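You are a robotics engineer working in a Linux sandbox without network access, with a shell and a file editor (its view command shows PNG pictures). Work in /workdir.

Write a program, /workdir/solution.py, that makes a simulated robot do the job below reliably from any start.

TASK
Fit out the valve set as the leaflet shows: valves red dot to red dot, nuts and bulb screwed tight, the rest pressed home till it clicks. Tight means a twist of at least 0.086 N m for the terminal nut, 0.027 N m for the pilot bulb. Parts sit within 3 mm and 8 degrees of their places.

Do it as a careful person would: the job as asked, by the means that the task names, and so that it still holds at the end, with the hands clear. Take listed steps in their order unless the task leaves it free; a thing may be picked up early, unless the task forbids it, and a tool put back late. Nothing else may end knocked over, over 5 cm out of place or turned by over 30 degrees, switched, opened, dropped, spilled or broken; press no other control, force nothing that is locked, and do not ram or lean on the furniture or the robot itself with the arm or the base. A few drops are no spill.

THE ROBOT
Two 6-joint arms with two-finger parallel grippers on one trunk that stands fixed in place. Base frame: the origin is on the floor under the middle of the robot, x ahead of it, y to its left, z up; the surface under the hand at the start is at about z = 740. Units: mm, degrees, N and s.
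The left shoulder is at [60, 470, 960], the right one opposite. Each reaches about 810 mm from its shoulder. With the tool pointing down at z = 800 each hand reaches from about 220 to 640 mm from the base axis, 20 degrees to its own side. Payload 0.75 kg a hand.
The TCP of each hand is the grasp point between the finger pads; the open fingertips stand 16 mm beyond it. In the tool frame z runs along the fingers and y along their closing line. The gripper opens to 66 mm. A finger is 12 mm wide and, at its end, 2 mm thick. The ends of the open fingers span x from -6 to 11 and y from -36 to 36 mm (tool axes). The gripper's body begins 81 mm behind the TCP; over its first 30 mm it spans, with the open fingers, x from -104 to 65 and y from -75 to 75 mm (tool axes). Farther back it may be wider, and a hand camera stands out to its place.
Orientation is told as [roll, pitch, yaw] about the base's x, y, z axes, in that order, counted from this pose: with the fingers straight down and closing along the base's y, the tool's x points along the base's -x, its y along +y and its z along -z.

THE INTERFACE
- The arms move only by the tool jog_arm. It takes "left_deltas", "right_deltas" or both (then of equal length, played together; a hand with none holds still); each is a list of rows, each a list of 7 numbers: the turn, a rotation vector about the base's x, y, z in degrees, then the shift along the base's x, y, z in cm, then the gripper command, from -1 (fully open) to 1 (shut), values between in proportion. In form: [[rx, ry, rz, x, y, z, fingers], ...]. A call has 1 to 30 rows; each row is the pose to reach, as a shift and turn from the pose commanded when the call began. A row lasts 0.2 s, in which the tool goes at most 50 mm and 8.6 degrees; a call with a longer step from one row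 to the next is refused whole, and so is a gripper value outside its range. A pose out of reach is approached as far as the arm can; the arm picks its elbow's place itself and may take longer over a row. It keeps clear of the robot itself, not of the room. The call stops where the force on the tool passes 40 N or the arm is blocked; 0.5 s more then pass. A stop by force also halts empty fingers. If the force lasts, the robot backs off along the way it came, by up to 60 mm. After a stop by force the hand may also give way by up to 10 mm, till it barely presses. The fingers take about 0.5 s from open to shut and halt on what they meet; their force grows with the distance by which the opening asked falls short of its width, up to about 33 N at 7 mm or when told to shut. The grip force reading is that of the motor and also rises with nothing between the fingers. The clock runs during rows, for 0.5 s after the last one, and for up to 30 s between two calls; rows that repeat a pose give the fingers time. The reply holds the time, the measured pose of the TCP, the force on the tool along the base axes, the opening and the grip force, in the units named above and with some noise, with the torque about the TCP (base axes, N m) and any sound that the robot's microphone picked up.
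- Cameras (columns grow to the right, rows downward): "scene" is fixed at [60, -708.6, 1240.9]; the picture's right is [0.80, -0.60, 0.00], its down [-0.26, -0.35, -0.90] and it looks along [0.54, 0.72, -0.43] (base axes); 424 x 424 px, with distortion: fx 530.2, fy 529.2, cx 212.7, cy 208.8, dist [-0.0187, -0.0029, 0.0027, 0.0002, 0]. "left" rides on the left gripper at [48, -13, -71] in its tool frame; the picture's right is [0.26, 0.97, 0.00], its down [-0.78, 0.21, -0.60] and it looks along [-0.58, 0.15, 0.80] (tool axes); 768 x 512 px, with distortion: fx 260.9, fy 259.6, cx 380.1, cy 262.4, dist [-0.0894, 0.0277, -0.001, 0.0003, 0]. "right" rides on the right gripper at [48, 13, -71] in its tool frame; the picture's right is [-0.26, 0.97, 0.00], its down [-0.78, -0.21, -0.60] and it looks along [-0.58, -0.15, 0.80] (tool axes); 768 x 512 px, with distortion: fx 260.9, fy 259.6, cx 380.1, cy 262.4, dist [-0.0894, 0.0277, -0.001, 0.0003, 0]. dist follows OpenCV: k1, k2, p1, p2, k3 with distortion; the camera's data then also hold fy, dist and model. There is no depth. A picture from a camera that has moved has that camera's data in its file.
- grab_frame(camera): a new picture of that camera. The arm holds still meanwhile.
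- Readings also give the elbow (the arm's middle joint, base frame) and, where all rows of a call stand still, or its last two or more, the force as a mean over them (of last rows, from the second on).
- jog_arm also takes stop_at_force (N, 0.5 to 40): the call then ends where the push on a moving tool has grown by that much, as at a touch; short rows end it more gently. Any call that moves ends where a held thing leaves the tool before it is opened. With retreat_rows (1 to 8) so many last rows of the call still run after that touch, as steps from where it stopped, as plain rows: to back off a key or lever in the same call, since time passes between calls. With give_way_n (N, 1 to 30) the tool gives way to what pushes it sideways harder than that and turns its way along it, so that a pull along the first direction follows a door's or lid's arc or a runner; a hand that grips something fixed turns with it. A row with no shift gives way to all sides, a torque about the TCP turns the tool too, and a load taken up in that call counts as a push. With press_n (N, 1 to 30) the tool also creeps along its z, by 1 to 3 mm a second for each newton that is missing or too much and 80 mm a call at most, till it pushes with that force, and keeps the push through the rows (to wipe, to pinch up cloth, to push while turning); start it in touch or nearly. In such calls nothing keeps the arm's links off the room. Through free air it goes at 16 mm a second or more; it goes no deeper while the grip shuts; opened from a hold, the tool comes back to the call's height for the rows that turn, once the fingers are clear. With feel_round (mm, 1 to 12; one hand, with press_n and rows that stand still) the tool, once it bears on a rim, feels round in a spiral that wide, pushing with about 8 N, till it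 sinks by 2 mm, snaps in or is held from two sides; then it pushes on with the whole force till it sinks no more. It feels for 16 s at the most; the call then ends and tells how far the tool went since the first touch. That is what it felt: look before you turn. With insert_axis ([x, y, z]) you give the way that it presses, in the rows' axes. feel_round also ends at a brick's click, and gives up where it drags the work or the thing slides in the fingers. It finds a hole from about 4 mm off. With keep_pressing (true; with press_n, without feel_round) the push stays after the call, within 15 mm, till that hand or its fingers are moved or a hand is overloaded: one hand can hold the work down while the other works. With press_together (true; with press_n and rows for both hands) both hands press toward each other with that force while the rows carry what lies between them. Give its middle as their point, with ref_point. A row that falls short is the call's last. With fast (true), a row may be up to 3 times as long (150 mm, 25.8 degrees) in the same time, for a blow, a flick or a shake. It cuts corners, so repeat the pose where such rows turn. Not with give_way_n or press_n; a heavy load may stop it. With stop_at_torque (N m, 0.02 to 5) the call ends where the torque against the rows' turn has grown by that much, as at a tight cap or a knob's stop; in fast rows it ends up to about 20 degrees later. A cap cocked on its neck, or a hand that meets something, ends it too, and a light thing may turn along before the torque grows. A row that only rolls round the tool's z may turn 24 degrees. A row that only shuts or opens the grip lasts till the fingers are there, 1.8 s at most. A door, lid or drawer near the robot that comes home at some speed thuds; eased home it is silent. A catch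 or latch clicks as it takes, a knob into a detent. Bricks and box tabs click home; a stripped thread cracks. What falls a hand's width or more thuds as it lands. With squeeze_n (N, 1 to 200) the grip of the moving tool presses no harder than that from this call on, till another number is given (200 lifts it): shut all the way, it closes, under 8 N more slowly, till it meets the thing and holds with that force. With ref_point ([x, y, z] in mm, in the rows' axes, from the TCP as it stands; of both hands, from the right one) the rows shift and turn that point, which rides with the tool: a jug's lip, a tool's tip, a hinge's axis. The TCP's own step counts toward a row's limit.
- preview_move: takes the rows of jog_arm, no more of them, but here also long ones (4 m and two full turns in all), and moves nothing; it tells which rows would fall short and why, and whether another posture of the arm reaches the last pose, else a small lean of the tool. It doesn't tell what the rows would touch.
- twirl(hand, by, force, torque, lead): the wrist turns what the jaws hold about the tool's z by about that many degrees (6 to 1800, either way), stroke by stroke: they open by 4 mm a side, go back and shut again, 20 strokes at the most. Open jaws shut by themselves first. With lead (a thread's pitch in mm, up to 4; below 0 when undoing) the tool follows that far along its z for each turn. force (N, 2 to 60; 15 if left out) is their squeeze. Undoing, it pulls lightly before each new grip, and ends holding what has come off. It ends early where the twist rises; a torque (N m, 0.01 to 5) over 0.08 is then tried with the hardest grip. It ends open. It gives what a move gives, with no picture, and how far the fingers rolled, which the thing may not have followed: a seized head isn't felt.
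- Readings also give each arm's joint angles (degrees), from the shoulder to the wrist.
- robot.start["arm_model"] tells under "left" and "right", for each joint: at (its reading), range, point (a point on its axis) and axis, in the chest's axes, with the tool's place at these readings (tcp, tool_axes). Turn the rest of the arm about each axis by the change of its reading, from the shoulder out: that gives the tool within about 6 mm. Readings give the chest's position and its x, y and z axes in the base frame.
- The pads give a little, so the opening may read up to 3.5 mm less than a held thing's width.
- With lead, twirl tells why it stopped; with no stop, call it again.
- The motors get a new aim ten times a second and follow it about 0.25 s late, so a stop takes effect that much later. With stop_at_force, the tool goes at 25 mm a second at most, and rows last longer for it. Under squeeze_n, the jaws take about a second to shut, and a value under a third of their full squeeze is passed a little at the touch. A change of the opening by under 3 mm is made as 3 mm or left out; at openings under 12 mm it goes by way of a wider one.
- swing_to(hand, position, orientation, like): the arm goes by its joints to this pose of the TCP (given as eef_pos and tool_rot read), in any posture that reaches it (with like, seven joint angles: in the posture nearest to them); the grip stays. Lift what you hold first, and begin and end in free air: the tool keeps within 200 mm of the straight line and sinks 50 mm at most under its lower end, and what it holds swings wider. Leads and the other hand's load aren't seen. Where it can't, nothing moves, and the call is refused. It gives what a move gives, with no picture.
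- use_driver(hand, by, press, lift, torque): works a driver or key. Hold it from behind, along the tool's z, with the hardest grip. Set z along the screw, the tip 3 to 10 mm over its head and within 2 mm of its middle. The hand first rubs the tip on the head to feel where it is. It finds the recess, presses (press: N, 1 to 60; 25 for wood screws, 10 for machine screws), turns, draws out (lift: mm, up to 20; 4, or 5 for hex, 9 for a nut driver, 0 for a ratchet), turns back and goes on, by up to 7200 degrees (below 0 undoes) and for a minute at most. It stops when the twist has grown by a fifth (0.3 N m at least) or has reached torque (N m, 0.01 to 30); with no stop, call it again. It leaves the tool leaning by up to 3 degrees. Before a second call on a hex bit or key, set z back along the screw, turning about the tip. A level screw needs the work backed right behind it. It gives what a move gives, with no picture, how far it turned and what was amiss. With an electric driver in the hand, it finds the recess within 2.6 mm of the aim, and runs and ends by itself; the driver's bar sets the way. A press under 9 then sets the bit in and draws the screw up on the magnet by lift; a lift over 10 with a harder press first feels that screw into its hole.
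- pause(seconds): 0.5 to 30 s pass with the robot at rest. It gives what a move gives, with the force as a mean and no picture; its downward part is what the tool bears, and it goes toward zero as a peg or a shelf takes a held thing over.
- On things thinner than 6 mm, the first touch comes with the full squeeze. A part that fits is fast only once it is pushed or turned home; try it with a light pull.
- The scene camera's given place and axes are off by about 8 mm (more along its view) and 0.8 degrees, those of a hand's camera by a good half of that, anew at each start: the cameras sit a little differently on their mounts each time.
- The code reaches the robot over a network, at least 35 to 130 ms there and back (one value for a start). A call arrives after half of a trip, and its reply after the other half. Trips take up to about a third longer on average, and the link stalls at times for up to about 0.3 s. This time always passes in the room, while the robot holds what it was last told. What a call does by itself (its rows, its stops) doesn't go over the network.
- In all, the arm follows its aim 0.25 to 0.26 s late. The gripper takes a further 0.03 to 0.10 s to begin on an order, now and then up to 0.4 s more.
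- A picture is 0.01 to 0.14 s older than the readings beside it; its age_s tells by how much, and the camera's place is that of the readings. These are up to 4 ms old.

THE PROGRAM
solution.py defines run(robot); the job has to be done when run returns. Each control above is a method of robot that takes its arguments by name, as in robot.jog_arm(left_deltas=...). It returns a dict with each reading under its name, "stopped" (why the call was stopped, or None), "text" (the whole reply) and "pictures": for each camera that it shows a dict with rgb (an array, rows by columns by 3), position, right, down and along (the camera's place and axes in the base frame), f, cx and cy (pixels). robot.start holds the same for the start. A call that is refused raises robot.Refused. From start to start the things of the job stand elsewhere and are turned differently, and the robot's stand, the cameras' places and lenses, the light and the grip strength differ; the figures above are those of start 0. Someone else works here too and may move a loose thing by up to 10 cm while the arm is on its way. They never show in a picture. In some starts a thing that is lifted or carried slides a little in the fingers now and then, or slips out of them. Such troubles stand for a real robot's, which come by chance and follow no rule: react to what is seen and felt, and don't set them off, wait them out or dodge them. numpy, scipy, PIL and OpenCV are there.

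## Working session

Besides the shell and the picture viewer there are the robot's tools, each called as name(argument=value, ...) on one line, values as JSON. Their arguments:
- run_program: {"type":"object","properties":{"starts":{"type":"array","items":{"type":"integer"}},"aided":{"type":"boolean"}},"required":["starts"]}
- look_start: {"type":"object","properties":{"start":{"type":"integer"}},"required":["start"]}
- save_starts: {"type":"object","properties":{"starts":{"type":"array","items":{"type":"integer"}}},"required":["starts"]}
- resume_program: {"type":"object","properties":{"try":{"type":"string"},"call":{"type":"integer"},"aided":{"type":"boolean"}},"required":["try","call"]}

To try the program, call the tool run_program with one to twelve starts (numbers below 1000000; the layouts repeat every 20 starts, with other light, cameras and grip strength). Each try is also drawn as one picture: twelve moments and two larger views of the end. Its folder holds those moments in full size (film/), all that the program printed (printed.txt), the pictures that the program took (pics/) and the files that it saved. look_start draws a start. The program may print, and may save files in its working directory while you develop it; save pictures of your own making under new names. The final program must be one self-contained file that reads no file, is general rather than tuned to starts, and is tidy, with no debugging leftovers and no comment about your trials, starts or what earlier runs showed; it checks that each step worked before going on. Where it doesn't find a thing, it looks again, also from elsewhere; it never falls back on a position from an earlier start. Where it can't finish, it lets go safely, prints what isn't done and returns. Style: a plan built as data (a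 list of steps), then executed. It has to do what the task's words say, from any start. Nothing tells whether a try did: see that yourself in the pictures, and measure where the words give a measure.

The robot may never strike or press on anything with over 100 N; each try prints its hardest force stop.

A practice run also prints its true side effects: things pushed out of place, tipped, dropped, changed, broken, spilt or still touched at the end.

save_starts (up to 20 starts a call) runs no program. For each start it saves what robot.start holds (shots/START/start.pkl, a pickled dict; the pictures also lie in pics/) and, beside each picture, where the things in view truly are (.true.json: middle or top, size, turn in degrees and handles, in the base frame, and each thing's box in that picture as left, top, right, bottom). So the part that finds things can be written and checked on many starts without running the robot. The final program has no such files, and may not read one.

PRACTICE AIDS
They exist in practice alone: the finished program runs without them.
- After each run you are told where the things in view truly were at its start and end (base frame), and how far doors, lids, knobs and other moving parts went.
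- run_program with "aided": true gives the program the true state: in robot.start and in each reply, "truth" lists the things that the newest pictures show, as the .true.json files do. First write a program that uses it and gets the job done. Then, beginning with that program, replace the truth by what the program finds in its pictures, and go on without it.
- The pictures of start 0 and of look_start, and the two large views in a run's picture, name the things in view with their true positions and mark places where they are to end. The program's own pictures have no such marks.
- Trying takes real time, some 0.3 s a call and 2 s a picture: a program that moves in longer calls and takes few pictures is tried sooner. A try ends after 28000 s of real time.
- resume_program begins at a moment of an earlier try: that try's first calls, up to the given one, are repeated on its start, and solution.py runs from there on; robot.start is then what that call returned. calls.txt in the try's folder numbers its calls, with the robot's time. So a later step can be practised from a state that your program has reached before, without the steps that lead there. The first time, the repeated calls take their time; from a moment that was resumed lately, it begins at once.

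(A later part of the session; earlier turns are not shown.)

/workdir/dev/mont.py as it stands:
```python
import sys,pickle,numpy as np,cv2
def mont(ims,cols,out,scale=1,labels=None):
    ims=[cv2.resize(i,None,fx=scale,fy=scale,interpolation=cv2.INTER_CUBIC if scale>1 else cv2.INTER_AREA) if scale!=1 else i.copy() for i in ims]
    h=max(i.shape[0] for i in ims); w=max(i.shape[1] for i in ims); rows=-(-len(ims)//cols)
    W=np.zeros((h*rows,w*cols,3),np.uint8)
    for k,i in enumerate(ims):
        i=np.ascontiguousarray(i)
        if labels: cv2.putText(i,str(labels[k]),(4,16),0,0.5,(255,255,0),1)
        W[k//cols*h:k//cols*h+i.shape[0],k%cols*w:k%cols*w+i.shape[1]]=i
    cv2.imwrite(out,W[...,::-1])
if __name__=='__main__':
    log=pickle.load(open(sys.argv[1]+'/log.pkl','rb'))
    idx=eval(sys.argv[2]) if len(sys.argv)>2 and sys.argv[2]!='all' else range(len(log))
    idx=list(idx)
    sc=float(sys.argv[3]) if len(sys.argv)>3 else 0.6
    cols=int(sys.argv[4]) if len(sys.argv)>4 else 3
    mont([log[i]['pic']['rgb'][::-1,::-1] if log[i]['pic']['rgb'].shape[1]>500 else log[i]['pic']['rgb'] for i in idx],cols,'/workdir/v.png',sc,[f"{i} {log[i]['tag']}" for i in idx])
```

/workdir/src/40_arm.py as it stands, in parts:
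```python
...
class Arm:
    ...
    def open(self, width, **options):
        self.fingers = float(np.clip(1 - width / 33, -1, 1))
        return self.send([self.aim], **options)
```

```bash
cd /workdir; cat dev/debug.py dev/x6.py dev/build.py dev/steps.sh dev/brief.sh dev/ov.py
```

```text
import time, pickle, os, sys
np.set_printoptions(precision=2,suppress=True,linewidth=220)
_LOG=open('log.txt','w',buffering=1) if os.path.basename(os.getcwd())!='workdir' else sys.stdout
_N=dict(call=0,ov=0,t=0.0); CALLS=[]
def _fmt(a):
    if isinstance(a,Fit): return 'sup %.2f n %d'%(a.support,a.count)
    if isinstance(a,(float,np.floating)): return '%.2f'%a
    if isinstance(a,Thing): return a.name
    return str(a)
def overlay(pic,fits,name):
    im=cv2.resize((((pic.rgb/255.)**.7)*255).astype('u1'),None,fx=2,fy=2,interpolation=cv2.INTER_CUBIC)
    for o in fits:
        if o.outline is None: continue
        px=pic.project(carry(o.at,o.outline.points))
        for p,t,n in zip(px,o.trust,o.outline.normal):
            a=((p+.5)*2-.5); d=n[::-1]*[-1,1]*1.2
            cv2.line(im,tuple(((a-d)*16).astype(int)),tuple(((a+d)*16).astype(int)),(0,255,0) if t>.15 else (255,0,255),1,cv2.LINE_AA,4)
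    os.makedirs('ov',exist_ok=True); cv2.imwrite('ov/%s.jpg'%name,im[::-1,::-1,::-1],[cv2.IMWRITE_JPEG_QUALITY,88])
def note(tag,*args):
    if args and isinstance(args[0],Picture):
        pic=args[0]; args=args[1:]; pic.fits=getattr(pic,'fits',[])+[a for a in args if isinstance(a,Fit)]
        pic.tag=getattr(pic,'tag','%04d'%_N['call']); overlay(pic,pic.fits,pic.tag)
    print('  [%d] %s'%(_N['call'],tag),*map(_fmt,args),file=_LOG)
class Spy:
    def __init__(s,robot): s._r=robot; s.start=robot.start; s.Refused=robot.Refused; s.last=robot.start
    def __getattr__(s,name):
        f=getattr(s._r,name)
        def call(**kw):
            try: r=f(**kw)
            except s.Refused as e:
                print('REFUSED',name,e,file=_LOG); raise
            _N['call']+=1; _N['pics']=_N.get('pics',0)+(name=='grab_frame')
            if 'truth' in r: s.truth=r['truth']
            if 'time' in r:
                k=kw.get('hand') or ('left' if 'left_deltas' in kw else 'right'); s.last=r
                extra=[l for l in r['text'].split('\n') if l and not l.startswith(('left_','right_','time','chest','left joints','right joints','truth'))]
                opt={a:b for a,b in kw.items() if a not in('hand','left_deltas','right_deltas','position','orientation','like')}
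                print('%d %s %s%s t%.1f'%(_N['call'],name[:5],k[0],len(kw.get(k+'_deltas',[])) or '',r['time']),r[k+'_eef_pos'],'F',r[k+'_ft_force'],'T',r[k+'_wrist_torque'],'w',r[k+'_grip_width'],r[k+'_grasp_force'],opt or '',r['stopped'] or '',extra or '',file=_LOG)
            return r
        return call
def snapshot(W,full=False):
    name=lambda p: None if p is None else getattr(p,'side',None) or p.name
    d=dict(call=_N['call'],state=W.state.copy(),arms={s:dict(mount=a.mount,told_mount=a.told_mount,aim=a.aim,joints=a.joints,width=a.width,fingers=a.fingers,held=name(a.held),last=W.last_look.get(a)) for s,a in W.arms.items()},
           things={t.name:(name(t.parent),t.at) for t in [*W.stands.values(),*W.parts.values()]})
    if full: d['variance']=W.variance.copy()
    return d
def restore(W,d):
    get=lambda n: None if n is None else {**W.arms,**W.stands,**W.parts}[n]
    W.state=d['state'].copy()
    if 'variance' in d: W.variance=d['variance'].copy()
    for s,v in d['arms'].items():
        a=W.arms[s]; a.mount,a.told_mount,a.aim,a.joints,a.width,a.fingers,a.held=[v[k] for k in('mount','told_mount','aim','joints','width','fingers')]+[get(v['held'])]
        W.mount_fits[a]=[Fit(inverse(a.mount),np.eye(6)*100,.8,100,10)]
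        if v['last'] is not None: W.last_look[a]=v['last']
    for n,(p,at) in d['things'].items(): get(n).parent,get(n).at=get(p),at
if _LOG is not sys.stdout:
    _fit_part=Hands.fit_part
    def _spy_fit(self,arm,picture,part,*spreads):
        r=_fit_part(self,arm,picture,part,*spreads)
        with open('snaps.pkl','ab') as f: pickle.dump(dict(snapshot(self.world),side=arm.side,part=part.name,result=r,why=sys._getframe(1).f_code.co_name,pic=_N.get('pics',0)),f)
        return r
    Hands.fit_part=_spy_fit
def begin(robot,resume=None):
    """resume=(run,step name)"""
    if resume:
        d=pickle.load(open('/workdir/runs/%s/step_%s.pkl'%resume,'rb')); robot.start=dict(robot.start,pictures=pickle.load(open('/workdir/shots/0/start.pkl','rb'))['pictures'])
    F=Fitter(furnish(robot))
    if resume: restore(F.world,d); _N['call']=d['call']
    else: F.survey(FIRST_LOOKS,CLOSE_LOOKS)
    return F
def mark(F,st):
    note('=====',st.name); pickle.dump(snapshot(F.world,True),open('step_%s.pkl'%st.name,'wb'))
def experiment(self,step,arm,grasp):
    kind=step.kind
    if step.name=='right nut': return
    def stroke(sq,**o):
        if sq: arm.open(0,squeeze_n=sq)
        s=self.swivel(arm,self.seat(step),grasp.place,-grasp.stroke,**o); t=[arm.torque[2]]
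        if not s:
            for _ in range(2): arm.send([arm.aim]); t.append(arm.torque[2])
        note('EXP',sq,o,'tz',np.array(t),'e6',(arm.joints-arm.aim)[5],'turned',heading((inverse(self.seat(step))@self.world.tool(arm)@inverse(grasp.place))[:,0]),'w',arm.width,bool(s),arm.sounds)
        if sq: arm.open(kind.width+kind.room)
        self.swivel(arm,self.seat(step),grasp.place,0)
    for _ in range(3): stroke(0)
    for sq in ((8,12,18,24,200) if kind is BULB else (12,18,24,200)):
        stroke(sq); stroke(sq)
    note('HEIGHT',self.seen_seated(arm,step)[1][2,3])
Fitter.experiment=experiment
def run(robot):
    F=begin(robot)
    for st in PLAN:
        mark(F,st)
        for a in st.actions: getattr(F,a)(st)
        note('SEATED',*(lambda s,at:(s,twist_between(pose(),at)))(*F.seen_seated(F.grasp.arm,st)))
    for a in F.world.arms.values(): F.stand_by(a)
import glob,sys,re
extra=sys.argv[1:]
src=sorted(glob.glob('/workdir/src/*.py'))
text='\n\n'.join(open(f).read().strip('\n')+'\n' for f in src)
if extra==['final']:
    text=''.join(l for l in text.splitlines(True) if not l.strip().startswith('note('))
else:
    text+='\n\n'+open('/workdir/dev/debug.py').read()
    for f in extra: text+='\n\n'+open('/workdir/dev/'+f).read()
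    text+='\n_run=run\ndef run(robot):\n    c=time.process_time()\n    try: _run(Spy(robot))\n    finally: print("cpu %.0f calls %d"%(time.process_time()-c,_N["call"]))\n'
compile(text,'solution.py','exec'); open('/workdir/solution.py','w').write(text); print(len(text.splitlines()),'lines')
#!/bin/bash
# one line for each step
grep -E "=====|\] (grasp|via|closed|missed|pressed|SEATED|push|TROUBLE|tight|seek)|heard|stopped|REFUSED" /workdir/runs/$1/log.txt | sed -E 's/^ *\[([0-9]+)\] =====/\n\1/; s/^ *\[[0-9]+\] //; s/^[0-9]+ (jog_a|swing).*(heard: [a-z, ]+).*/<\2>/; s/^[0-9]+ (jog_a|swing).*(stopped[^(]*\([a-z ]*\): [^(;]{0,60}).*/<\2>/; s/^push ([0-9]+) (-?[0-9]+\.[0-9]).*/p\1:\2/; s/^missed.*/m/; s/([0-9]\.[0-9])[0-9]/\1/g; s/grasp //; s/heard: //g; s/ +/ /g' | tr '\n' ' ' | sed 's/  /\n/g' | cut -c1-${2:-260}; echo
#!/bin/bash
# brief.sh run [from] [to]: the log without routine lines
grep -v -E "glide|track|^[0-9]+ (jog_a|swing).* w [0-9.]+ [0-9.-]+ +(\['stops so far[^']*'\])?$" /workdir/runs/$1/log.txt | sed -e "s/'stops so far[^']*'//; s/  */ /g" | cut -c1-${2:-200}
import sys,cv2,numpy as np,glob,os
# ov.py run tag... [crop=x,y,w,h] [cols=n] [raw] ; crops in 768x512 px of the flipped picture
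run=sys.argv[1]; tags=[a for a in sys.argv[2:] if '=' not in a]; o=dict(a.split('=') for a in sys.argv[2:] if '=' in a)
x,y,w,h=map(int,o.get('crop','234,130,300,300').split(',')); cols=int(o.get('cols',3)); sc=float(o.get('s',1.6)); ims=[]
calls=[l.split() for l in open('/workdir/runs/%s/calls.txt'%run) if l[0].isdigit()]
for t in tags:
    if t.endswith('r'):
        k=sum(1 for c in calls if c[-1]=='grab_frame' and int(c[0])<=int(t[:-1])); f=sorted(g for g in glob.glob('/workdir/runs/%s/pics/*.png'%run) if not os.path.basename(g).startswith('000'))[k-1]
        im=cv2.imread(f)[::-1,::-1]; im=(((im/255.)**.7)*255).astype('u1')[y:y+h,x:x+w]
    else: im=cv2.imread('/workdir/runs/%s/ov/%04d.jpg'%(run,int(t)))[2*y:2*(y+h),2*x:2*(x+w)]
    im=cv2.resize(im,(int(w*sc),int(h*sc)),interpolation=cv2.INTER_CUBIC if sc>=2 or t.endswith('r') else cv2.INTER_AREA); cv2.putText(im,t,(3,14),0,.5,(0,255,255)); ims.append(im)
while len(ims)%cols: ims.append(ims[0]*0)
cv2.imwrite('/workdir/v.png',np.vstack([np.hstack(ims[k:k+cols]) for k in range(0,len(ims),cols)]))
```

```bash
cd /workdir; for s in 37 22 23 28; do echo "=== $s"; dev/steps.sh 014_start$s 300; done
```

```text
=== 37
 16 resistor right 7.6 44.0 0 closed 40.7 p10:4.6 p14:4.1 p18:2.9 p22:2.6 p26:2.5 p30:2.3 <snap> pressed [ 1.4 1.3 -1.1 ] snap SEATED 0.6 [ 1.0 0.2 0.4 -0.3 -0.0 -1.1]
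45 pilot bulb right 3.7 32.0 90 closed 15.1 m m m m m m m m m m m m m m m m m m m m m 

=== 22
 16 resistor right 2.9 4.0 0 closed 40.9 p10:6.2 p14:4.0 p18:0.9 p22:0.8 <snap> p26:0.1 pressed [0.0 0.7 0.1] snap SEATED 0.7 [-0.1 -0.0 0.7 0.0 0.0 0.8]
42 pilot bulb right 0.1 -0.0 90 closed 14.8 SEATED 0.4 [-0.4 0.0 -3.2 -0.3 -0.7 0. ]
167 copper strap right 2.5 8.0 0 closed 10.8 m m m m m SEATED 0.5 [-0.8 0.5 -3.8 -0.2 -0.8 0.1 ]
209 left nut right 3.0 4.0 70 closed 17.5 m m m m m SEATED 0.7 [-0.4 0.0 -0.0 -0.2 0.7 0.0]
448 right nut right 3.5 4.0 70 closed 17.5 m m m m m m m m m m m m m m m m m m m m m 

=== 23
 16 resistor right 5.0 32.0 0 closed 40.8 p10:5.8 p14:3.9 p18:3.5 <snap> p22:0.5 pressed [1.0 0.4 0.5] snap SEATED 0.6 [ 1.2 -0.0 0.8 0.0 1.9 2.1]
41 pilot bulb right 0.1 4.0 90 closed 14.7 SEATED 0.4 [-0.4 0.0 -2.5 -0.1 -0.4 -0. ]
168 copper strap right 2.3 8.0 0 closed 10.8 m SEATED 0.5 [-0.0 0.1 0.8 -1.8 -1.1 -0.5]
194 left nut right 3.0 4.0 70 closed 17.4 SEATED 0.7 [-0.3 -0.0 0.1 0.4 1.4 0. ]
442 right nut right 3.4 4.0 70 closed 17.4 m m m m m m m m SEATED 0.8 [-0.2 -0.0 0.3 0.2 1.0 0. ]
639 left knob right 2.0 16.0 0 closed 19.5 p10:1.1 p14:0.6 p18:0.6 <snap> p22:-0.6 pressed [ 0.3 -0.6 -0.6] snap SEATED 0.6 [ 0.2 -0.1 0.4 0.7 0.3 -0. ]
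667 right knob right 1.4 8.0 0 closed 19.2 p10:1.3 p14:0.8 <snap> p18:-0.2 pressed [ 0.1 -0.9 -0.2] snap SEATED 0.6 [ 0.1 -0.2 0.6 0.3 0.1 -0. ]
696 left wheel right 5.5 40.0 0 closed 27.0 p10:0.8 p14:0.5 p18:0.3 p22:0.2 p26:-0.0 <snap> p30:-0.8 pressed [-0.6 -0.4 -0.8] snap SEATED 0.3 [-0.0 0.0 0.1 0.1 0.3 -0. ]
730 right wheel right 2.0 28.0 0 closed 27.3 p10:1.3 p14:0.5 p18:0.2 <snap> p22:-0.4 pressed [-0.1 -0.9 -0.4] snap SEATED 0.3 [-0.1 -0.1 -0.1 0.2 0.2 -0. ]
760 condenser right 0.7 16.0 0 closed 14.7 p10:0.2 p14:-1.1 p18:-1.4 <snap> p22:-2.4 pressed [-0.8 1.0 -2.4 ] snap SEATED 0.7 [-0.0 1.0 -1.0 1.2 -0.1 -0.2]
789 green coil left 1.5 20.0 0 closed 14.1 p10:3.0 p14:2.9 <snap> p18:2.2 pressed [-0.1 -1.2 2.2] snap SEATED 0.5 [-0.5 -0.2 2.0 0.9 1.1 1.7]
817 yellow coil left 4.1 32.0 0 closed 14.1 p10:8.4 p14:8.3 p18:8.1 p22:8.1 p26:4.8 p30:4.7 <snap> pressed [ 0.4 -3.4 2.9] snap SEATED 0.5 [-0.0 -0.0 1.5 1.0 -0.3 0.0]
847 red coil left 0.5 12.0 0 closed 14.1 <stopped in row 4 (left hand): the held thing left the tool> 

=== 28
 16 resistor right 7.0 44.0 0 closed 40.8 p10:5.9 p14:5.8 p18:2.8 p22:2.7 p26:2.6 p30:2.5 pressed [-0.8 1.0 2.5 ]
p10:3.6 p14:3.1 p18:3.0 <snap> p22:-0.2 SEATED 0.7 [-1.0 0.1 0.1 -0.2 -0.6 -0.7]
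57 pilot bulb right 0.8 16.0 90 closed 15.0 SEATED 0.6 [-0.6 0.0 -2.8 -0.0 -1.4 -0. ]
183 copper strap right 2.3 8.0 0 closed 10.8 m m m m SEATED 0.5 [-0.9 -0.0 -1.5 -1.1 0.4 -0.8]
218 left nut right 4.3 12.0 55 closed 17.5 m SEATED 0.7 [-0.1 -0.3 0.4 -0.0 0.8 0. ]
508 right nut right 3.5 4.0 70 closed 17.5 SEATED 0.7 [ 0.0 -0.4 0.3 0.1 0.4 0. ]
685 left knob right 2.9 20.0 0 closed 19.5 p10:0.8 p14:0.5 p18:0.3 <snap> p22:-0.7 pressed [-0.2 1.4 -0.7] snap SEATED 0.7 [ 0.0 -0.1 0.2 0.8 0.5 0. ]
713 right knob right 1.9 12.0 0 closed 19.2 p10:1.1 p14:0.9 p18:0.7 p22:0.7 <snap> p26:-0.2 pressed [-0.1 1.5 -0.2] snap SEATED 0.7 [ 0.1 -0.1 0.4 0.8 0.2 0. ]
743 left wheel via table right 0.3 closed 27.0 left 0.0 4.0 0 closed 27.0 p10:0.8 p14:0.5 p18:0.4 p22:0.3 p26:0.2 p30:0.1 <snap> pressed [ 0.1 0.6 -1.1] snap SEATED 0.4 [ 0.1 0.7 -0.5 0.8 -0.4 -0. ]
796 right wheel right 3.4 36.0 0 
```

```bash
cd /workdir; dev/brief.sh 014_start37 180 | sed -n '/===== pilot/,$p' | head -90; ls runs/014_start37 runs/014_start37/film
```

```text
 [45] ===== pilot bulb
 [45] grasp right 3.72 32.00 90
 [48] part pilot bulb sup 0.59 n 41 score 12.13 [-0.12 -0.31 -0.77 0.1 -0.1 -0. ]
 [50] part pilot bulb sup 0.47 n 42 score 8.65 [ 0.07 0.22 -0.51 0.09 -0.08 -0. ]
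 [50] part pilot bulb sup 0.43 n 43 score 8.17 [-1.77 -2.41 0.31 -0.31 -0.02 0. ]
52 jog_a r1 t60.5 [562.8, -304.2, 782.7] F [1.0, -0.6, 2.6] T [-0.01, 0.04, -0.02] w 15.1 9.9 {'squeeze_n': 12} 
 [52] closed 15.10
 [54] part pilot bulb sup 0.49 n 54 score 10.30 [-2.98 1.29 -0.88 2.13 5.38 0.05]
 [54] part pilot bulb sup 0.50 n 54 score 12.25 [-3.61 1.58 -1.37 2.11 5.38 0.11]
 [58] part pilot bulb sup 0.61 n 54 score 17.81 [ 0.13 0.16 -0.23 0.18 -1.16 0.01]
 [60] part pilot bulb sup 0.69 n 53 score 21.79 [-0.57 0.26 -0.18 0.5 0.65 -0.01]
 [62] STATE [0.1 0.38 7.25] tilt [0.08 0. ] yaw 0.03
 [63] STATE [-0.29 1.85 7.13] tilt [ 0.02 -0.33] yaw -0.06
 [63] missed [-0.28 1.75 7.13]
 [65] STATE [-0.52 0.95 7.44] tilt [ 0.07 -0.15] yaw -0.15
 [66] STATE [-1.03 1.2 7.06] tilt [ 0.25 -0.31] yaw 0.08
 [66] missed [-0.96 1.11 7.06]
 [68] STATE [0.74 1.46 7.7 ] tilt [-0.24 -0.32] yaw -0.18
 [69] STATE [0.57 1.51 7.41] tilt [-0.01 -0.39] yaw -0.21
 [69] missed [0.57 1.4 7.41]
 [71] part pilot bulb sup 0.64 n 53 score 19.54 [ 0.36 -0.04 0.01 -0.26 -1.2 0.03]
 [73] STATE [2.79 1.57 9.94] tilt [-0.2 -0.31] yaw 0.12
 [73] missed [2.73 1.47 9.94]
 [75] STATE [-0.56 1.75 6.67] tilt [ 0.05 -0.11] yaw -0.03
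 [76] STATE [-4.08 2.23 5.31] tilt [ 0.61 -0.65] yaw 0.05
 [77] STATE [-3.97 2.04 5.29] tilt [ 0.45 -0.53] yaw 0.09
 [77] missed [-3.84 1.89 5.29]
 [79] STATE [ 0.5 -1.32 7.02] tilt [-0.32 -0.15] yaw -0.21
 [80] STATE [ 0.21 -0.8 6.83] tilt [-0.14 -0.28] yaw -0.13
 [80] missed [ 0.17 -0.89 6.83]
 [82] part pilot bulb sup 0.65 n 57 score 16.92 [ 3.38 -0.82 0.76 -2.28 -9.93 0.26]
 [84] STATE [ 0.97 -0.11 7.77] tilt [-0.14 0. ] yaw 0.08
 [85] STATE [-0.12 0.58 7.53] tilt [ 0.11 -0.13] yaw 0.18
 [85] missed [-0.09 0.54 7.53]
 [87] STATE [ 0.4 -0.13 8.94] tilt [-0.23 -0.31] yaw 0.11
 [88] STATE [-0.58 1.34 7.45] tilt [-0.15 -0.54] yaw -0.06
 [88] missed [-0.63 1.18 7.45]
 [90] STATE [ 1.46 -1.32 7.9 ] tilt [-0.05 0.06] yaw 0.02
 [91] STATE [0.95 0.99 7.72] tilt [ 0.17 -0.38] yaw -0.28
 [91] missed [1. 0.87 7.72]
 [93] part pilot bulb sup 0.63 n 56 score 18.86 [-0.22 0.14 -0.18 -0.49 -0.7 0.02]
 [95] STATE [2.52 1.92 8.27] tilt [-0.35 -0.44] yaw 0.19
 [96] STATE [1.38 1.96 7.63] tilt [-0.02 -0.39] yaw -0.02
 [96] missed [1.38 1.85 7.63]
 [98] STATE [-0.1 1.34 10.48] tilt [-0.18 -0.75] yaw 0.05
 [98] missed [-0.16 1.12 10.48]
 [100] STATE [-0.04 -0.8 8.6 ] tilt [-0.17 -0.29] yaw 0.25
 [101] STATE [-0.28 -0.2 7.33] tilt [-0.02 -0.19] yaw 0.22
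 [101] missed [-0.28 -0.25 7.33]
 [103] part pilot bulb sup 0.60 n 54 score 17.11 [ 0.04 0.08 -0.28 -0.28 -1.68 0.05]
 [105] STATE [-0.5 0.16 6.91] tilt [-0.25 -0.11] yaw 0.12
 [106] STATE [-0.88 0.64 6.79] tilt [ 0.07 -0.15] yaw 0.08
 [106] missed [-0.86 0.59 6.79]
 [108] STATE [ 0.29 -0.39 7.33] tilt [-0.21 -0.19] yaw 0.15
 [109] STATE [-0.12 0.31 7.14] tilt [-0.08 -0.24] yaw 0.02
 [109] missed [-0.14 0.24 7.14]
 [111] STATE [ 1.41 -1.05 10.41] tilt [-0.27 -0.63] yaw 0.19
 [111] missed [ 1.33 -1.23 10.41]
 [113] part pilot bulb sup 0.68 n 52 score 20.87 [-0.23 0.09 0.02 0.11 0.4 -0.02]
 [115] STATE [3.71 2.93 7.93] tilt [-0.29 -0.65] yaw -0.13
 [116] STATE [2.99 2.74 7.83] tilt [ 0.17 -0.38] yaw -0.31
 [116] missed [3.04 2.63 7.83]
 [118] STATE [-2.18 0.47 7.1 ] tilt [-0.36 -0.02] yaw 0.11
 [119] STATE [-3.67 2.87 6.03] tilt [ 0.24 -0.62] yaw -0.07
 [119] missed [-3.6 2.69 6.03]
 [121] STATE [-0.52 -1.69 7.55] tilt [-0.19 -0.38] yaw 0.02
 [122] STATE [-0.75 -1.69 7.49] tilt [-0.01 -0.33] yaw -0.02
 [122] missed [-0.75 -1.79 7.49]
 [124] part pilot bulb sup 0.55 n 54 score 15.19 [ 0.19 -0.08 0.08 -0.27 -0.01 -0.01]
 [126] STATE [ 0.38 2.17 10.28] tilt [-0.27 -0.18] yaw 0.04
 [126] missed [ 0.3 2.12 10.28]
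 [128] STATE [-0.76 0.03 7.09] tilt [-0.32 -0.09] yaw 0.20
 [129] STATE [-1.22 1.6 6.92] tilt [-0.16 -0.51] yaw 0.02
 [129] missed [-1.27 1.45 6.92]
 [131] STATE [ 1.2 -0.21 7.46] tilt [-0.06 -0.21] yaw 0.14
 [132] STATE [0.97 0.11 7.31] tilt [ 0.19 -0.22] yaw 0.07
 [132] missed [1.02 0.05 7.31]
runs/014_start37:
calls.txt
film
film.png
log.txt
ov
pics
printed.txt
snaps.pkl
solution.py
step_pilot bulb.pkl
step_resistor.pkl

runs/014_start37/film:
00_0s.png
01_11s.png
02_29s.png
03_40s.png
04_52s.png
05_67s.png
06_79s.png
07_96s.png
08_108s.png
09_120s.png
10_142s.png
11_155s.png
```

```bash
cd /workdir; python dev/ov.py 014_start37 50 54 60 71 82 124 crop=264,130,240,240 s=2 cols=3
```

```text
(no output)
```

View /workdir/v.png

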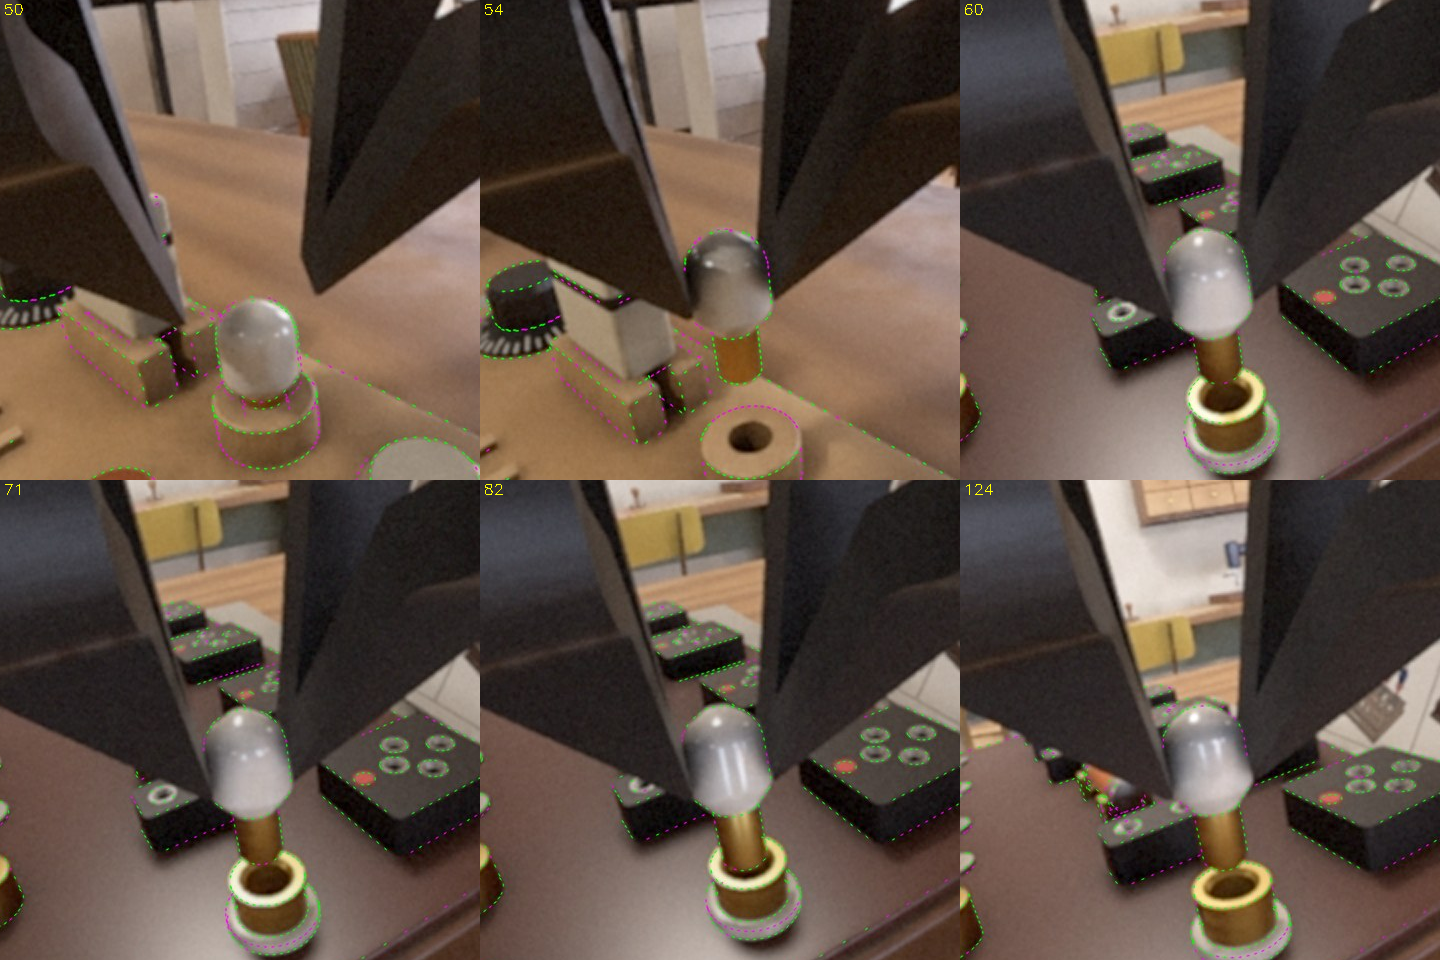

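```bash
cd /workdir; python - <<'E'
import json,glob
f=sorted(glob.glob('shots/0/pics/*.true.json'))
seen={}
for g in f:
    d=json.load(open(g))
    for t in (d if isinstance(d,list) else d.get('things',d)):
        seen.setdefault(t['name'],t)
for k,t in seen.items(): print({a:b for a,b in t.items() if a!='box'})
E
cat dev/t19.py; cat dev/lib2.py
```

```text
{'name': 'valve set case', 'centre': [566.0, -2.0, 777.0], 'size': [308.0, 198.0, 75.0], 'yaw': -86.0, 'tilt': 0, 'foot_top_z': [740.0, 815.0]}
{'name': 'copper strap', 'centre': [503.0, -246.0, 760.0], 'size': [62.0, 16.0, 9.0], 'yaw': -94.0, 'tilt': 0, 'foot_top_z': [756.0, 765.0]}
{'name': 'silvered valve', 'centre': [473.0, 233.0, 791.0], 'size': [41.0, 41.0, 87.0], 'yaw': -85.0, 'tilt': 0, 'foot_top_z': [748.0, 835.0]}
{'name': 'blue valve', 'centre': [536.0, 239.0, 791.0], 'size': [41.0, 41.0, 87.0], 'yaw': -85.0, 'tilt': 0, 'foot_top_z': [748.0, 835.0]}
{'name': 'red coil', 'centre': [575.0, 300.0, 787.0], 'size': [15.0, 50.0, 78.0], 'yaw': -85.0, 'tilt': 0, 'foot_top_z': [748.0, 825.0]}
{'name': 'green coil', 'centre': [425.0, 288.0, 787.0], 'size': [15.0, 50.0, 78.0], 'yaw': -85.0, 'tilt': 0, 'foot_top_z': [748.0, 825.0]}
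{'name': 'yellow coil', 'centre': [500.0, 294.0, 787.0], 'size': [15.0, 50.0, 78.0], 'yaw': -85.0, 'tilt': 0, 'foot_top_z': [748.0, 825.0]}
{'name': 'plug-in condenser', 'centre': [549.0, -308.0, 773.0], 'size': [16.0, 34.0, 46.0], 'yaw': -94.0, 'tilt': 0, 'foot_top_z': [750.0, 796.0]}
{'name': 'resistor cartridge', 'centre': [553.0, -250.0, 754.0], 'size': [42.0, 12.0, 12.0], 'yaw': -94.0, 'tilt': 5, 'foot_top_z': [748.0, 760.0]}
{'name': 'tuning wheel', 'centre': [617.0, -250.0, 758.0], 'size': [48.0, 48.0, 20.0], 'yaw': -94.0, 'tilt': 0, 'foot_top_z': [748.0, 768.0]}
{'name': 'small knob', 'centre': [464.0, -240.0, 756.0], 'size': [21.0, 21.0, 17.0], 'yaw': -94.0, 'tilt': 0, 'foot_top_z': [748.0, 765.0]}
{'name': 'terminal nut', 'centre': [423.0, -237.0, 753.0], 'size': [19.0, 19.0, 11.0], 'yaw': -94.0, 'tilt': 0, 'foot_top_z': [748.0, 759.0]}
from lib2 import *
from scipy.optimize import least_squares
def raw(run,t):
    calls=[l.split() for l in open('runs/%s/calls.txt'%run) if l[0].isdigit()]
    k=sum(1 for c in calls if c[-1]=='grab_frame' and int(c[0])<=t); f=sorted(g for g in glob.glob('runs/%s/pics/*.png'%run) if not os.path.basename(g).startswith('000'))[k-1]
    j=json.load(open(f[:-4]+'.json')); j['rgb']=cv2.imread(f)[...,::-1]; return Picture(j)
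def shape(p):
    rc,ch,lc,zg,zt,hd=p; R=8.0
    dome=[(R*np.cos(a*RAD),zt+hd*np.sin(a*RAD)) for a in(0,22,45,68,85)]
    return Shape().lathe((0,0),[(rc-ch,0),(rc,ch),(rc,lc)],BRASS,[]).lathe((0,0),[(rc-.3,lc),(R,zg)]+dome,OPAL,[]).done()
# run, call, crop origin, tip centre px, top px (5x crop), glass width px
V=[('012_start14',71,357,205,(245,370),(262,85),125),('013_start17',26,350,235,(252,440),(238,70),250),('013_start17',41,340,252,(95,435),(335,100),250),('013_start17',29,350,235,(253,440),(232,70),250)]
views=[]
for run,t,x,y,tip,top,w in V:
    pic=raw(run,t); px=lambda v: np.array([767-(x+v[0]/5),511-(y+v[1]/5)])
    a,b=pic.rays([px(tip),px(top)]); d=16*260/(w/5)
    best=None; sh=shape((4.8,1,12.5,17,27,8)); up=pic.told[2,:3]
    for dd in np.arange(-32,33,4.):
      for s in(.92,1,1.08):
        A=a*(d*s+dd*.8); Bv=b*(d*s-dd*.2); z=unit(Bv-A); xx=unit(np.cross(z,[0,0,1.])); at=pose((A+Bv)/2-z*17,np.c_[xx,np.cross(z,xx),z])
        if t!=41 and angle_between(z,up)>14: continue
        f=refine(pic,sh,at,at,np.diag([1.5,1.5,1.5,3,3,.1]),[],up)
        if best is None or f.support>best.support: best=f
    print(t,best.support,angle_between(best.at[:3,2],up)); views.append([pic,best.at,up])
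p=np.array([4.8,1,12.5,17,27,8.])
def total(p,keep=False):
    sh=shape(p); s=0
    for v in views:
        f=refine(v[0],sh,v[1],v[1],np.diag([1,1,1,1,1,.1]),[],v[2],((3,1.0),)); s+=f.support
        if keep: v[1]=f.at; v[3:]=[f]
    return s
for it in range(8):
    for k in range(6):
        c=[(total(p+d*np.eye(6)[k]),d) for d in np.array([-1,-.5,0,.5,1])*(.3 if k==0 else .6 if k==1 else 1)]; p[k]+=max(c)[1]; s=total(p,True)
    print(p,s,[round(angle_between(v[1][:3,2],v[2]),1) for v in views])
o=[]
for (run,t,x,y,*_),v in zip(V,views):
    im=cv2.resize((((v[0].rgb[::-1,::-1,::-1][y:y+100,x:x+100]/255.)**.6)*255).astype('u1'),None,fx=4,fy=4,interpolation=cv2.INTER_CUBIC)
    for q in v[0].project(carry(v[3].at,v[3].outline.points)): cv2.circle(im,(int((767-q[0]-x+.5)*4),int((511-q[1]-y+.5)*4)),1,(0,255,0),-1)
    o.append(im)
cv2.imwrite('v.png',np.hstack(o))
import glob,pickle,sys,os,time,json
os.chdir('/workdir'); sys.path.insert(0,'/workdir/dev')
for _f in sorted(glob.glob('src/*.py'))+['dev/debug.py']: exec(compile(open(_f).read(),_f,'exec'))
from mont import mont
class Fake:
    def __init__(s,n=0): s.start=pickle.load(open('shots/%d/start.pkl'%n,'rb'))
```

```bash
cd /workdir; python - <<'E'
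import json,glob
for g in sorted(glob.glob('shots/*/pics/*.true.json')):
    d=json.load(open(g))
    for t in (d if isinstance(d,list) else d.get('things',d)):
        if 'bulb' in t['name']: print(g,{a:b for a,b in t.items() if a!='box'})
E
ls runs/014_start34 runs/014_start34/pics | head -40; cat runs/014_start34/printed.txt | head; grep -l bulb runs/*/pics/*.true.json 2>/dev/null | head -3
```

```text
runs/014_start34:
calls.txt
film
film.png
log.txt
ov
pics
printed.txt
snaps.pkl
solution.py
step_blue valve.pkl
step_condenser.pkl
step_copper strap.pkl
step_first valve.pkl
step_green coil.pkl
step_left knob.pkl
step_left nut.pkl
step_left wheel.pkl
step_pilot bulb.pkl
step_red coil.pkl
step_resistor.pkl
step_right knob.pkl
step_right nut.pkl
step_right wheel.pkl
step_second valve.pkl
step_third valve.pkl
step_yellow coil.pkl

runs/014_start34/pics:
000_left.json
000_left.png
000_right.json
000_right.png
000_scene.json
000_scene.png
002_left.json
002_left.png
004_right.json
004_right.png
007_right.json
cpu 62 calls 985
```

```bash
cd /workdir; for s in 34 22 23 28; do echo == $s; dev/brief.sh 014_start$s 150 | sed -n '/===== pilot/,/===== copper/p' | grep -E "part|STATE|HEIGHT|closed" | head -16; done
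```

```text
== 34
 [47] part pilot bulb sup 0.70 n 32 score 12.04 [-0.07 -0.65 -0.35 0.19 0.06 -0. ]
 [49] part pilot bulb sup 0.54 n 34 score 8.71 [-0.08 0.19 -0.37 0.14 0.03 -0. ]
 [51] closed 14.70
 [53] part pilot bulb sup 0.37 n 41 score 5.26 [-2.1 -0.18 -0.8 -0.58 1.34 0.01]
 [53] part pilot bulb sup 0.36 n 43 score 6.20 [-2.45 0.16 -1.6 0.05 0.96 0.03]
 [55] part pilot bulb sup 0.57 n 39 score 12.50 [-0.89 0.72 -1.39 1.6 0.72 -0. ]
 [57] part pilot bulb sup 0.58 n 43 score 15.12 [ 0.94 0.21 0.58 0.49 -2.06 0.03]
 [59] STATE [ 0.1 -0.03 7.03] tilt [-0.01 0.07] yaw -0.08
 [60] STATE [-1.38 0.57 5.66] tilt [ 0.44 -0.11] yaw -0.21
 [61] STATE [-2.22 0.04 1.35] tilt [ 0.37 -0.24] yaw 0.06
 [61] STATE [-2.22 0.04 1.35] tilt [ 0.37 -0.24] yaw 0.06
 [66] part pilot bulb sup 0.71 n 37 score 17.92 [-0.6 -0. 0.93 -0.16 -0.5 -0. ]
 [66] HEIGHT 0 0.93
 [75] part pilot bulb sup 0.70 n 37 score 17.66 [-0.51 -0.07 -0.04 -0.29 -0.73 0. ]
 [75] HEIGHT 2 -0.04
 [84] part pilot bulb sup 0.65 n 36 score 15.25 [-0.6 -0.09 -1.01 -0.19 -0.73 -0. ]
== 22
 [45] part pilot bulb sup 0.75 n 27 score 11.00 [-0.07 -0.53 -0.26 0.19 0.05 -0. ]
 [47] part pilot bulb sup 0.60 n 29 score 8.40 [-0.04 0.12 -0.38 0.19 0.03 -0. ]
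 [50] closed 14.80
 [52] part pilot bulb sup 0.44 n 37 score 6.44 [-2.04 0.31 -1.58 0.59 1.34 0.02]
 [52] part pilot bulb sup 0.31 n 37 score 2.71 [-0.7 -0.64 -5.55 -1.42 -0.81 -0.05]
 [54] part pilot bulb sup 0.63 n 35 score 14.92 [-0.42 0.08 -0.18 0.34 0.82 -0.01]
 [56] part pilot bulb sup 0.68 n 26 score 12.40 [ 0.17 0.2 -0.24 0.31 -0.63 -0.01]
 [58] STATE [-1.56 0.48 6.76] tilt [-0.04 -0.07] yaw -0.11
 [59] STATE [-2.44 0.2 3.08] tilt [ 0.19 -0.17] yaw -0.13
 [60] STATE [-2. -0.43 0.98] tilt [ 0.23 -0.18] yaw -0.08
 [60] STATE [-2. -0.43 0.98] tilt [ 0.23 -0.18] yaw -0.08
 [65] part pilot bulb sup 0.48 n 35 score 8.79 [-0.61 0.23 -0.07 0.09 -1.01 -0. ]
 [65] HEIGHT 0 -0.07
 [74] part pilot bulb sup 0.48 n 35 score 9.08 [-0.42 0.19 -0.65 0.24 -1.3 0. ]
 [74] HEIGHT 2 -0.65
 [83] part pilot bulb sup 0.54 n 35 score 10.92 [-0.55 0.22 -1.78 -0.01 -0.85 0. ]
== 23
 [46] part pilot bulb sup 0.71 n 31 score 11.32 [-0.07 -0.55 -0.4 0.22 0.08 -0. ]
 [48] part pilot bulb sup 0.51 n 35 score 7.58 [-0.07 0.19 -0.51 0.2 0.06 -0. ]
 [50] closed 14.70
 [52] part pilot bulb sup 0.34 n 40 score 4.59 [-0.53 0.18 -1.11 0.26 1.65 0. ]
 [52] part pilot bulb sup 0.45 n 52 score 5.70 [ 6.15 -0.41 -9.91 -2.61 -17.71 -0.18]
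 [55] part pilot bulb sup 0.48 n 41 score -0.50 [-1.92 0.4 5.34 1.28 5.01 0.2 ]
 [55] part pilot bulb sup 0.56 n 45 score 12.93 [-1.42 0.51 6.47 2.03 6.62 0.38]
 [57] part pilot bulb sup 0.40 n 44 score 7.44 [ 0.9 -0.48 0.59 -0.96 -1.03 -0.01]
 [57] part pilot bulb sup 0.40 n 61 score 7.32 [ 8.09 -1.44 2.54 -2.39 -14.99 -0.21]
 [59] STATE [ 0.49 -0.23 5.42] tilt [0.09 0.03] yaw -0.05
 [60] STATE [0.89 0.38 2.44] tilt [-0.13 -0.09] yaw 0.02
 [61] STATE [-0.14 0.71 2.32] tilt [ 0.11 -0.31] yaw 0.35
 [61] STATE [-0.14 0.71 2.32] tilt [ 0.11 -0.31] yaw 0.35
 [66] part pilot bulb sup 0.59 n 30 score 10.94 [-0.39 -0.1 0.44 -0.55 -1.33 0. ]
 [66] HEIGHT 0 0.44
 [75] part pilot bulb sup 0.59 n 29 score 10.73 [-0.41 -0.05 -0.35 -0.4 -1.05 0. ]
== 28
 [62] part pilot bulb sup 0.66 n 36 score 11.87 [ 0.09 -0.69 -0.67 0.12 0.16 -0. ]
 [64] part pilot bulb sup 0.61 n 40 score 11.20 [-0.2 0.59 -0.87 0.15 0.18 -0. ]
 [66] closed 15.00
 [68] part pilot bulb sup 0.64 n 51 score 14.76 [-3.13 0.56 -1.55 1.09 3.26 -0. ]
 [71] part pilot bulb sup 0.76 n 51 score 24.85 [-0.18 -0.05 -0.17 -0.25 -0.03 -0.01]
 [73] part pilot bulb sup 0.57 n 50 score 15.44 [-0.25 -0.03 -0.21 -0.19 0.22 -0.01]
 [75] STATE [0.68 0.92 6.42] tilt [ 0.02 -0.1 ] yaw -0.24
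 [76] STATE [0.1 1.27 6.33] tilt [ 0.11 -0.21] yaw -0.26
 [76] STATE [0.1 1.27 6.33] tilt [ 0.11 -0.21] yaw -0.26
 [81] part pilot bulb sup 0.59 n 50 score 14.54 [-0.88 0.38 0.33 0.5 -3.19 0.01]
 [81] HEIGHT 0 0.33
 [90] part pilot bulb sup 0.60 n 49 score 15.52 [-0.79 0.3 -0.1 0.31 -2.01 0. ]
 [90] HEIGHT 2 -0.10
 [99] part pilot bulb sup 0.65 n 48 score 17.04 [-0.8 0.33 -1.33 0.38 -2.87 0.01]
 [99] HEIGHT 4 -1.33
 [108] part pilot bulb sup 0.66 n 47 score 17.58 [-0.68 0.33 -2.11 0.47 -2.48 -0. ]
```

```bash
cd /workdir; grep -n "feel_round\|press_n\|twirl" dev/x*.py runs/*/log.txt 2>/dev/null | cut -c1-330 | head -20; dev/brief.sh 014_start22 150 | sed -n '/===== right nut/,$p' | grep -v missed | head -90
```

```text
 [448] ===== right nut
 [448] grasp right 3.54 4.00 70
 [451] part right nut sup 0.58 n 72 score 15.53 [-0.19 0.09 -0.1 -0. 0.04 -0. ]
 [453] part right nut sup 0.50 n 71 score 12.73 [ 0.02 0.05 -0.11 0.02 0.04 -0. ]
456 jog_a r1 t773.0 [463.5, -387.6, 769.3] F [4.5, 0.0, -0.7] T [-0.03, 0.07, -0.06] w 17.5 20.9 {'squeeze_n': 24} 
 [456] closed 17.50
 [458] part right nut sup 0.45 n 68 score 10.69 [-1.49 -0.82 -0.1 0.02 1.02 0.02]
 [458] part right nut sup 0.45 n 69 score 11.81 [-1.56 -0.84 -0.27 0.08 0.83 0.04]
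 [460] part right nut sup 0.56 n 68 score 17.22 [-0.27 -0.01 -0.56 0.45 0.36 0. ]
 [462] part right nut sup 0.56 n 68 score 17.26 [ 0.04 -0.02 0.03 -0.11 0.04 -0. ]
 [464] STATE [-1.18 -0.03 8.48] tilt [-0.04 0.16] yaw 0.24
 [465] STATE [-1.01 -0.15 7.29] tilt [ 0.19 -0.16] yaw 0.09
 [467] STATE [-1.3 1.28 8.08] tilt [ 0.17 -0.31] yaw 0.11
 [468] STATE [-1.44 1.61 8.09] tilt [ 0.22 -0.39] yaw 0.10
 [470] STATE [0.18 0.87 7.98] tilt [-0.03 -0.02] yaw -0.18
 [471] STATE [-0.07 1.2 7.98] tilt [ 0.03 -0.12] yaw 0.12
 [473] part right nut sup 0.55 n 64 score 15.60 [-0.47 -0.32 0.73 -3.34 3.59 -0.09]
 [475] STATE [0.09 0.71 9.2 ] tilt [ 0.27 -0.23] yaw 0.23
 [476] STATE [0.03 1.29 8.8 ] tilt [ 0.36 -0.42] yaw 0.24
 [478] STATE [-0.93 3.05 8.77] tilt [ 0.08 -0.36] yaw 0.01
 [479] STATE [-1.15 3.17 8.68] tilt [ 0.14 -0.44] yaw 0.02
 [481] STATE [-1.28 -0.01 8.08] tilt [ 0.04 -0.08] yaw -0.19
 [482] STATE [-1.38 -0.22 7.88] tilt [ 0.08 -0.05] yaw -0.17
 [484] part right nut sup 0.48 n 66 score 12.88 [-0.25 -0.12 0.04 -0.41 -0.36 0.01]
 [484] part right nut sup 0.48 n 66 score 13.27 [-0.22 -0.14 0.08 -0.6 -0.47 0. ]
 [486] STATE [-0.12 1.69 8.77] tilt [ 0.16 -0.2 ] yaw 0.05
 [487] STATE [-0.39 2.1 8.78] tilt [ 0.26 -0.26] yaw 0.03
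 [489] STATE [-1.86 1.64 8.58] tilt [ 0.27 -0.23] yaw -0.18
 [490] STATE [-1.96 1.74 8.48] tilt [ 0.29 -0.25] yaw -0.08
 [492] STATE [-0.08 -0.35 8.65] tilt [ 0.07 -0.48] yaw 0.03
 [493] STATE [-0.12 -0.26 8.56] tilt [ 0.12 -0.42] yaw 0.00
 [495] part right nut sup 0.47 n 65 score 12.77 [-0.03 -0.11 -0.19 -0.2 -0.46 0.01]
 [495] part right nut sup 0.46 n 66 score 12.40 [ 0.25 -0.15 1.02 -2.53 2.16 0.01]
 [497] STATE [-0.84 1.01 8.29] tilt [ 0.26 -0.25] yaw -0.06
 [498] STATE [-1.1 1.54 8.3 ] tilt [ 0.36 -0.36] yaw -0.03
 [500] STATE [-1.24 2.27 8.29] tilt [ 0.29 -0.44] yaw 0.07
 [501] STATE [-1.37 2.49 8.2 ] tilt [ 0.34 -0.51] yaw 0.07
 [503] STATE [-0.78 0.32 8.19] tilt [ 0.3 -0.28] yaw -0.14
 [504] STATE [-0.91 0.55 8.2 ] tilt [ 0.33 -0.33] yaw 0.06
 [506] part right nut sup 0.46 n 64 score 11.82 [-0.06 -0.03 0.41 -1.14 2.13 0.01]
 [506] part right nut sup 0.46 n 63 score 11.91 [ 0.15 -0.02 1.24 -2.36 3.59 0.06]
 [508] STATE [-1.18 1.3 8.75] tilt [ 0.23 -0.16] yaw -0.03
 [509] STATE [-1.43 1.71 8.75] tilt [ 0.29 -0.24] yaw -0.02
 [511] STATE [-1.7 1.53 8.75] tilt [ 0.27 -0.36] yaw 0.10
 [512] STATE [-1.83 1.87 8.65] tilt [ 0.31 -0.48] yaw 0.19
 [514] STATE [-1.36 0.04 8.15] tilt [ 0.2 -0.11] yaw 0.07
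 [515] STATE [-1.58 -0.18 7.86] tilt [ 0.28 -0.07] yaw 0.05
 [517] part right nut sup 0.40 n 64 score 9.34 [-0.03 0. 0.43 -0.95 1.22 0. ]
 [517] part right nut sup 0.40 n 64 score 9.34 [ 0.05 0. 0.81 -1.41 1.85 0.01]
 [519] STATE [0.77 3.31 9.02] tilt [ 0.28 -0.33] yaw -0.06
 [520] STATE [0.75 3.68 8.82] tilt [ 0.3 -0.51] yaw -0.05
 [522] STATE [-2.63 2.9 9.02] tilt [ 0.27 -0.27] yaw 0.13
 [523] STATE [-2.77 3.22 8.92] tilt [ 0.33 -0.34] yaw 0.14
 [525] STATE [-1.34 -0.29 7.62] tilt [ 0.26 -0.09] yaw -0.10
 [526] STATE [-1.54 -0.38 7.43] tilt [ 0.3 -0.13] yaw -0.09
 [528] part right nut sup 0.40 n 63 score 8.65 [ 0.12 -0.18 0.44 -0.98 2.12 0.01]
 [528] part right nut sup 0.41 n 62 score 7.71 [ 1.92 -0.11 2.58 -1.07 -2.33 -0.04]
 [530] STATE [-1.17 4.04 9.21] tilt [ 0.28 -0.38] yaw -0.14
 [532] STATE [-3.96 -0.39 9.21] tilt [ 0.36 -0.2 ] yaw 0.03
 [534] STATE [0.84 0.99 9.1 ] tilt [ 0.16 -0.4 ] yaw -0.07
 [535] STATE [0.69 1.57 8.61] tilt [ 0.27 -0.63] yaw -0.01
```

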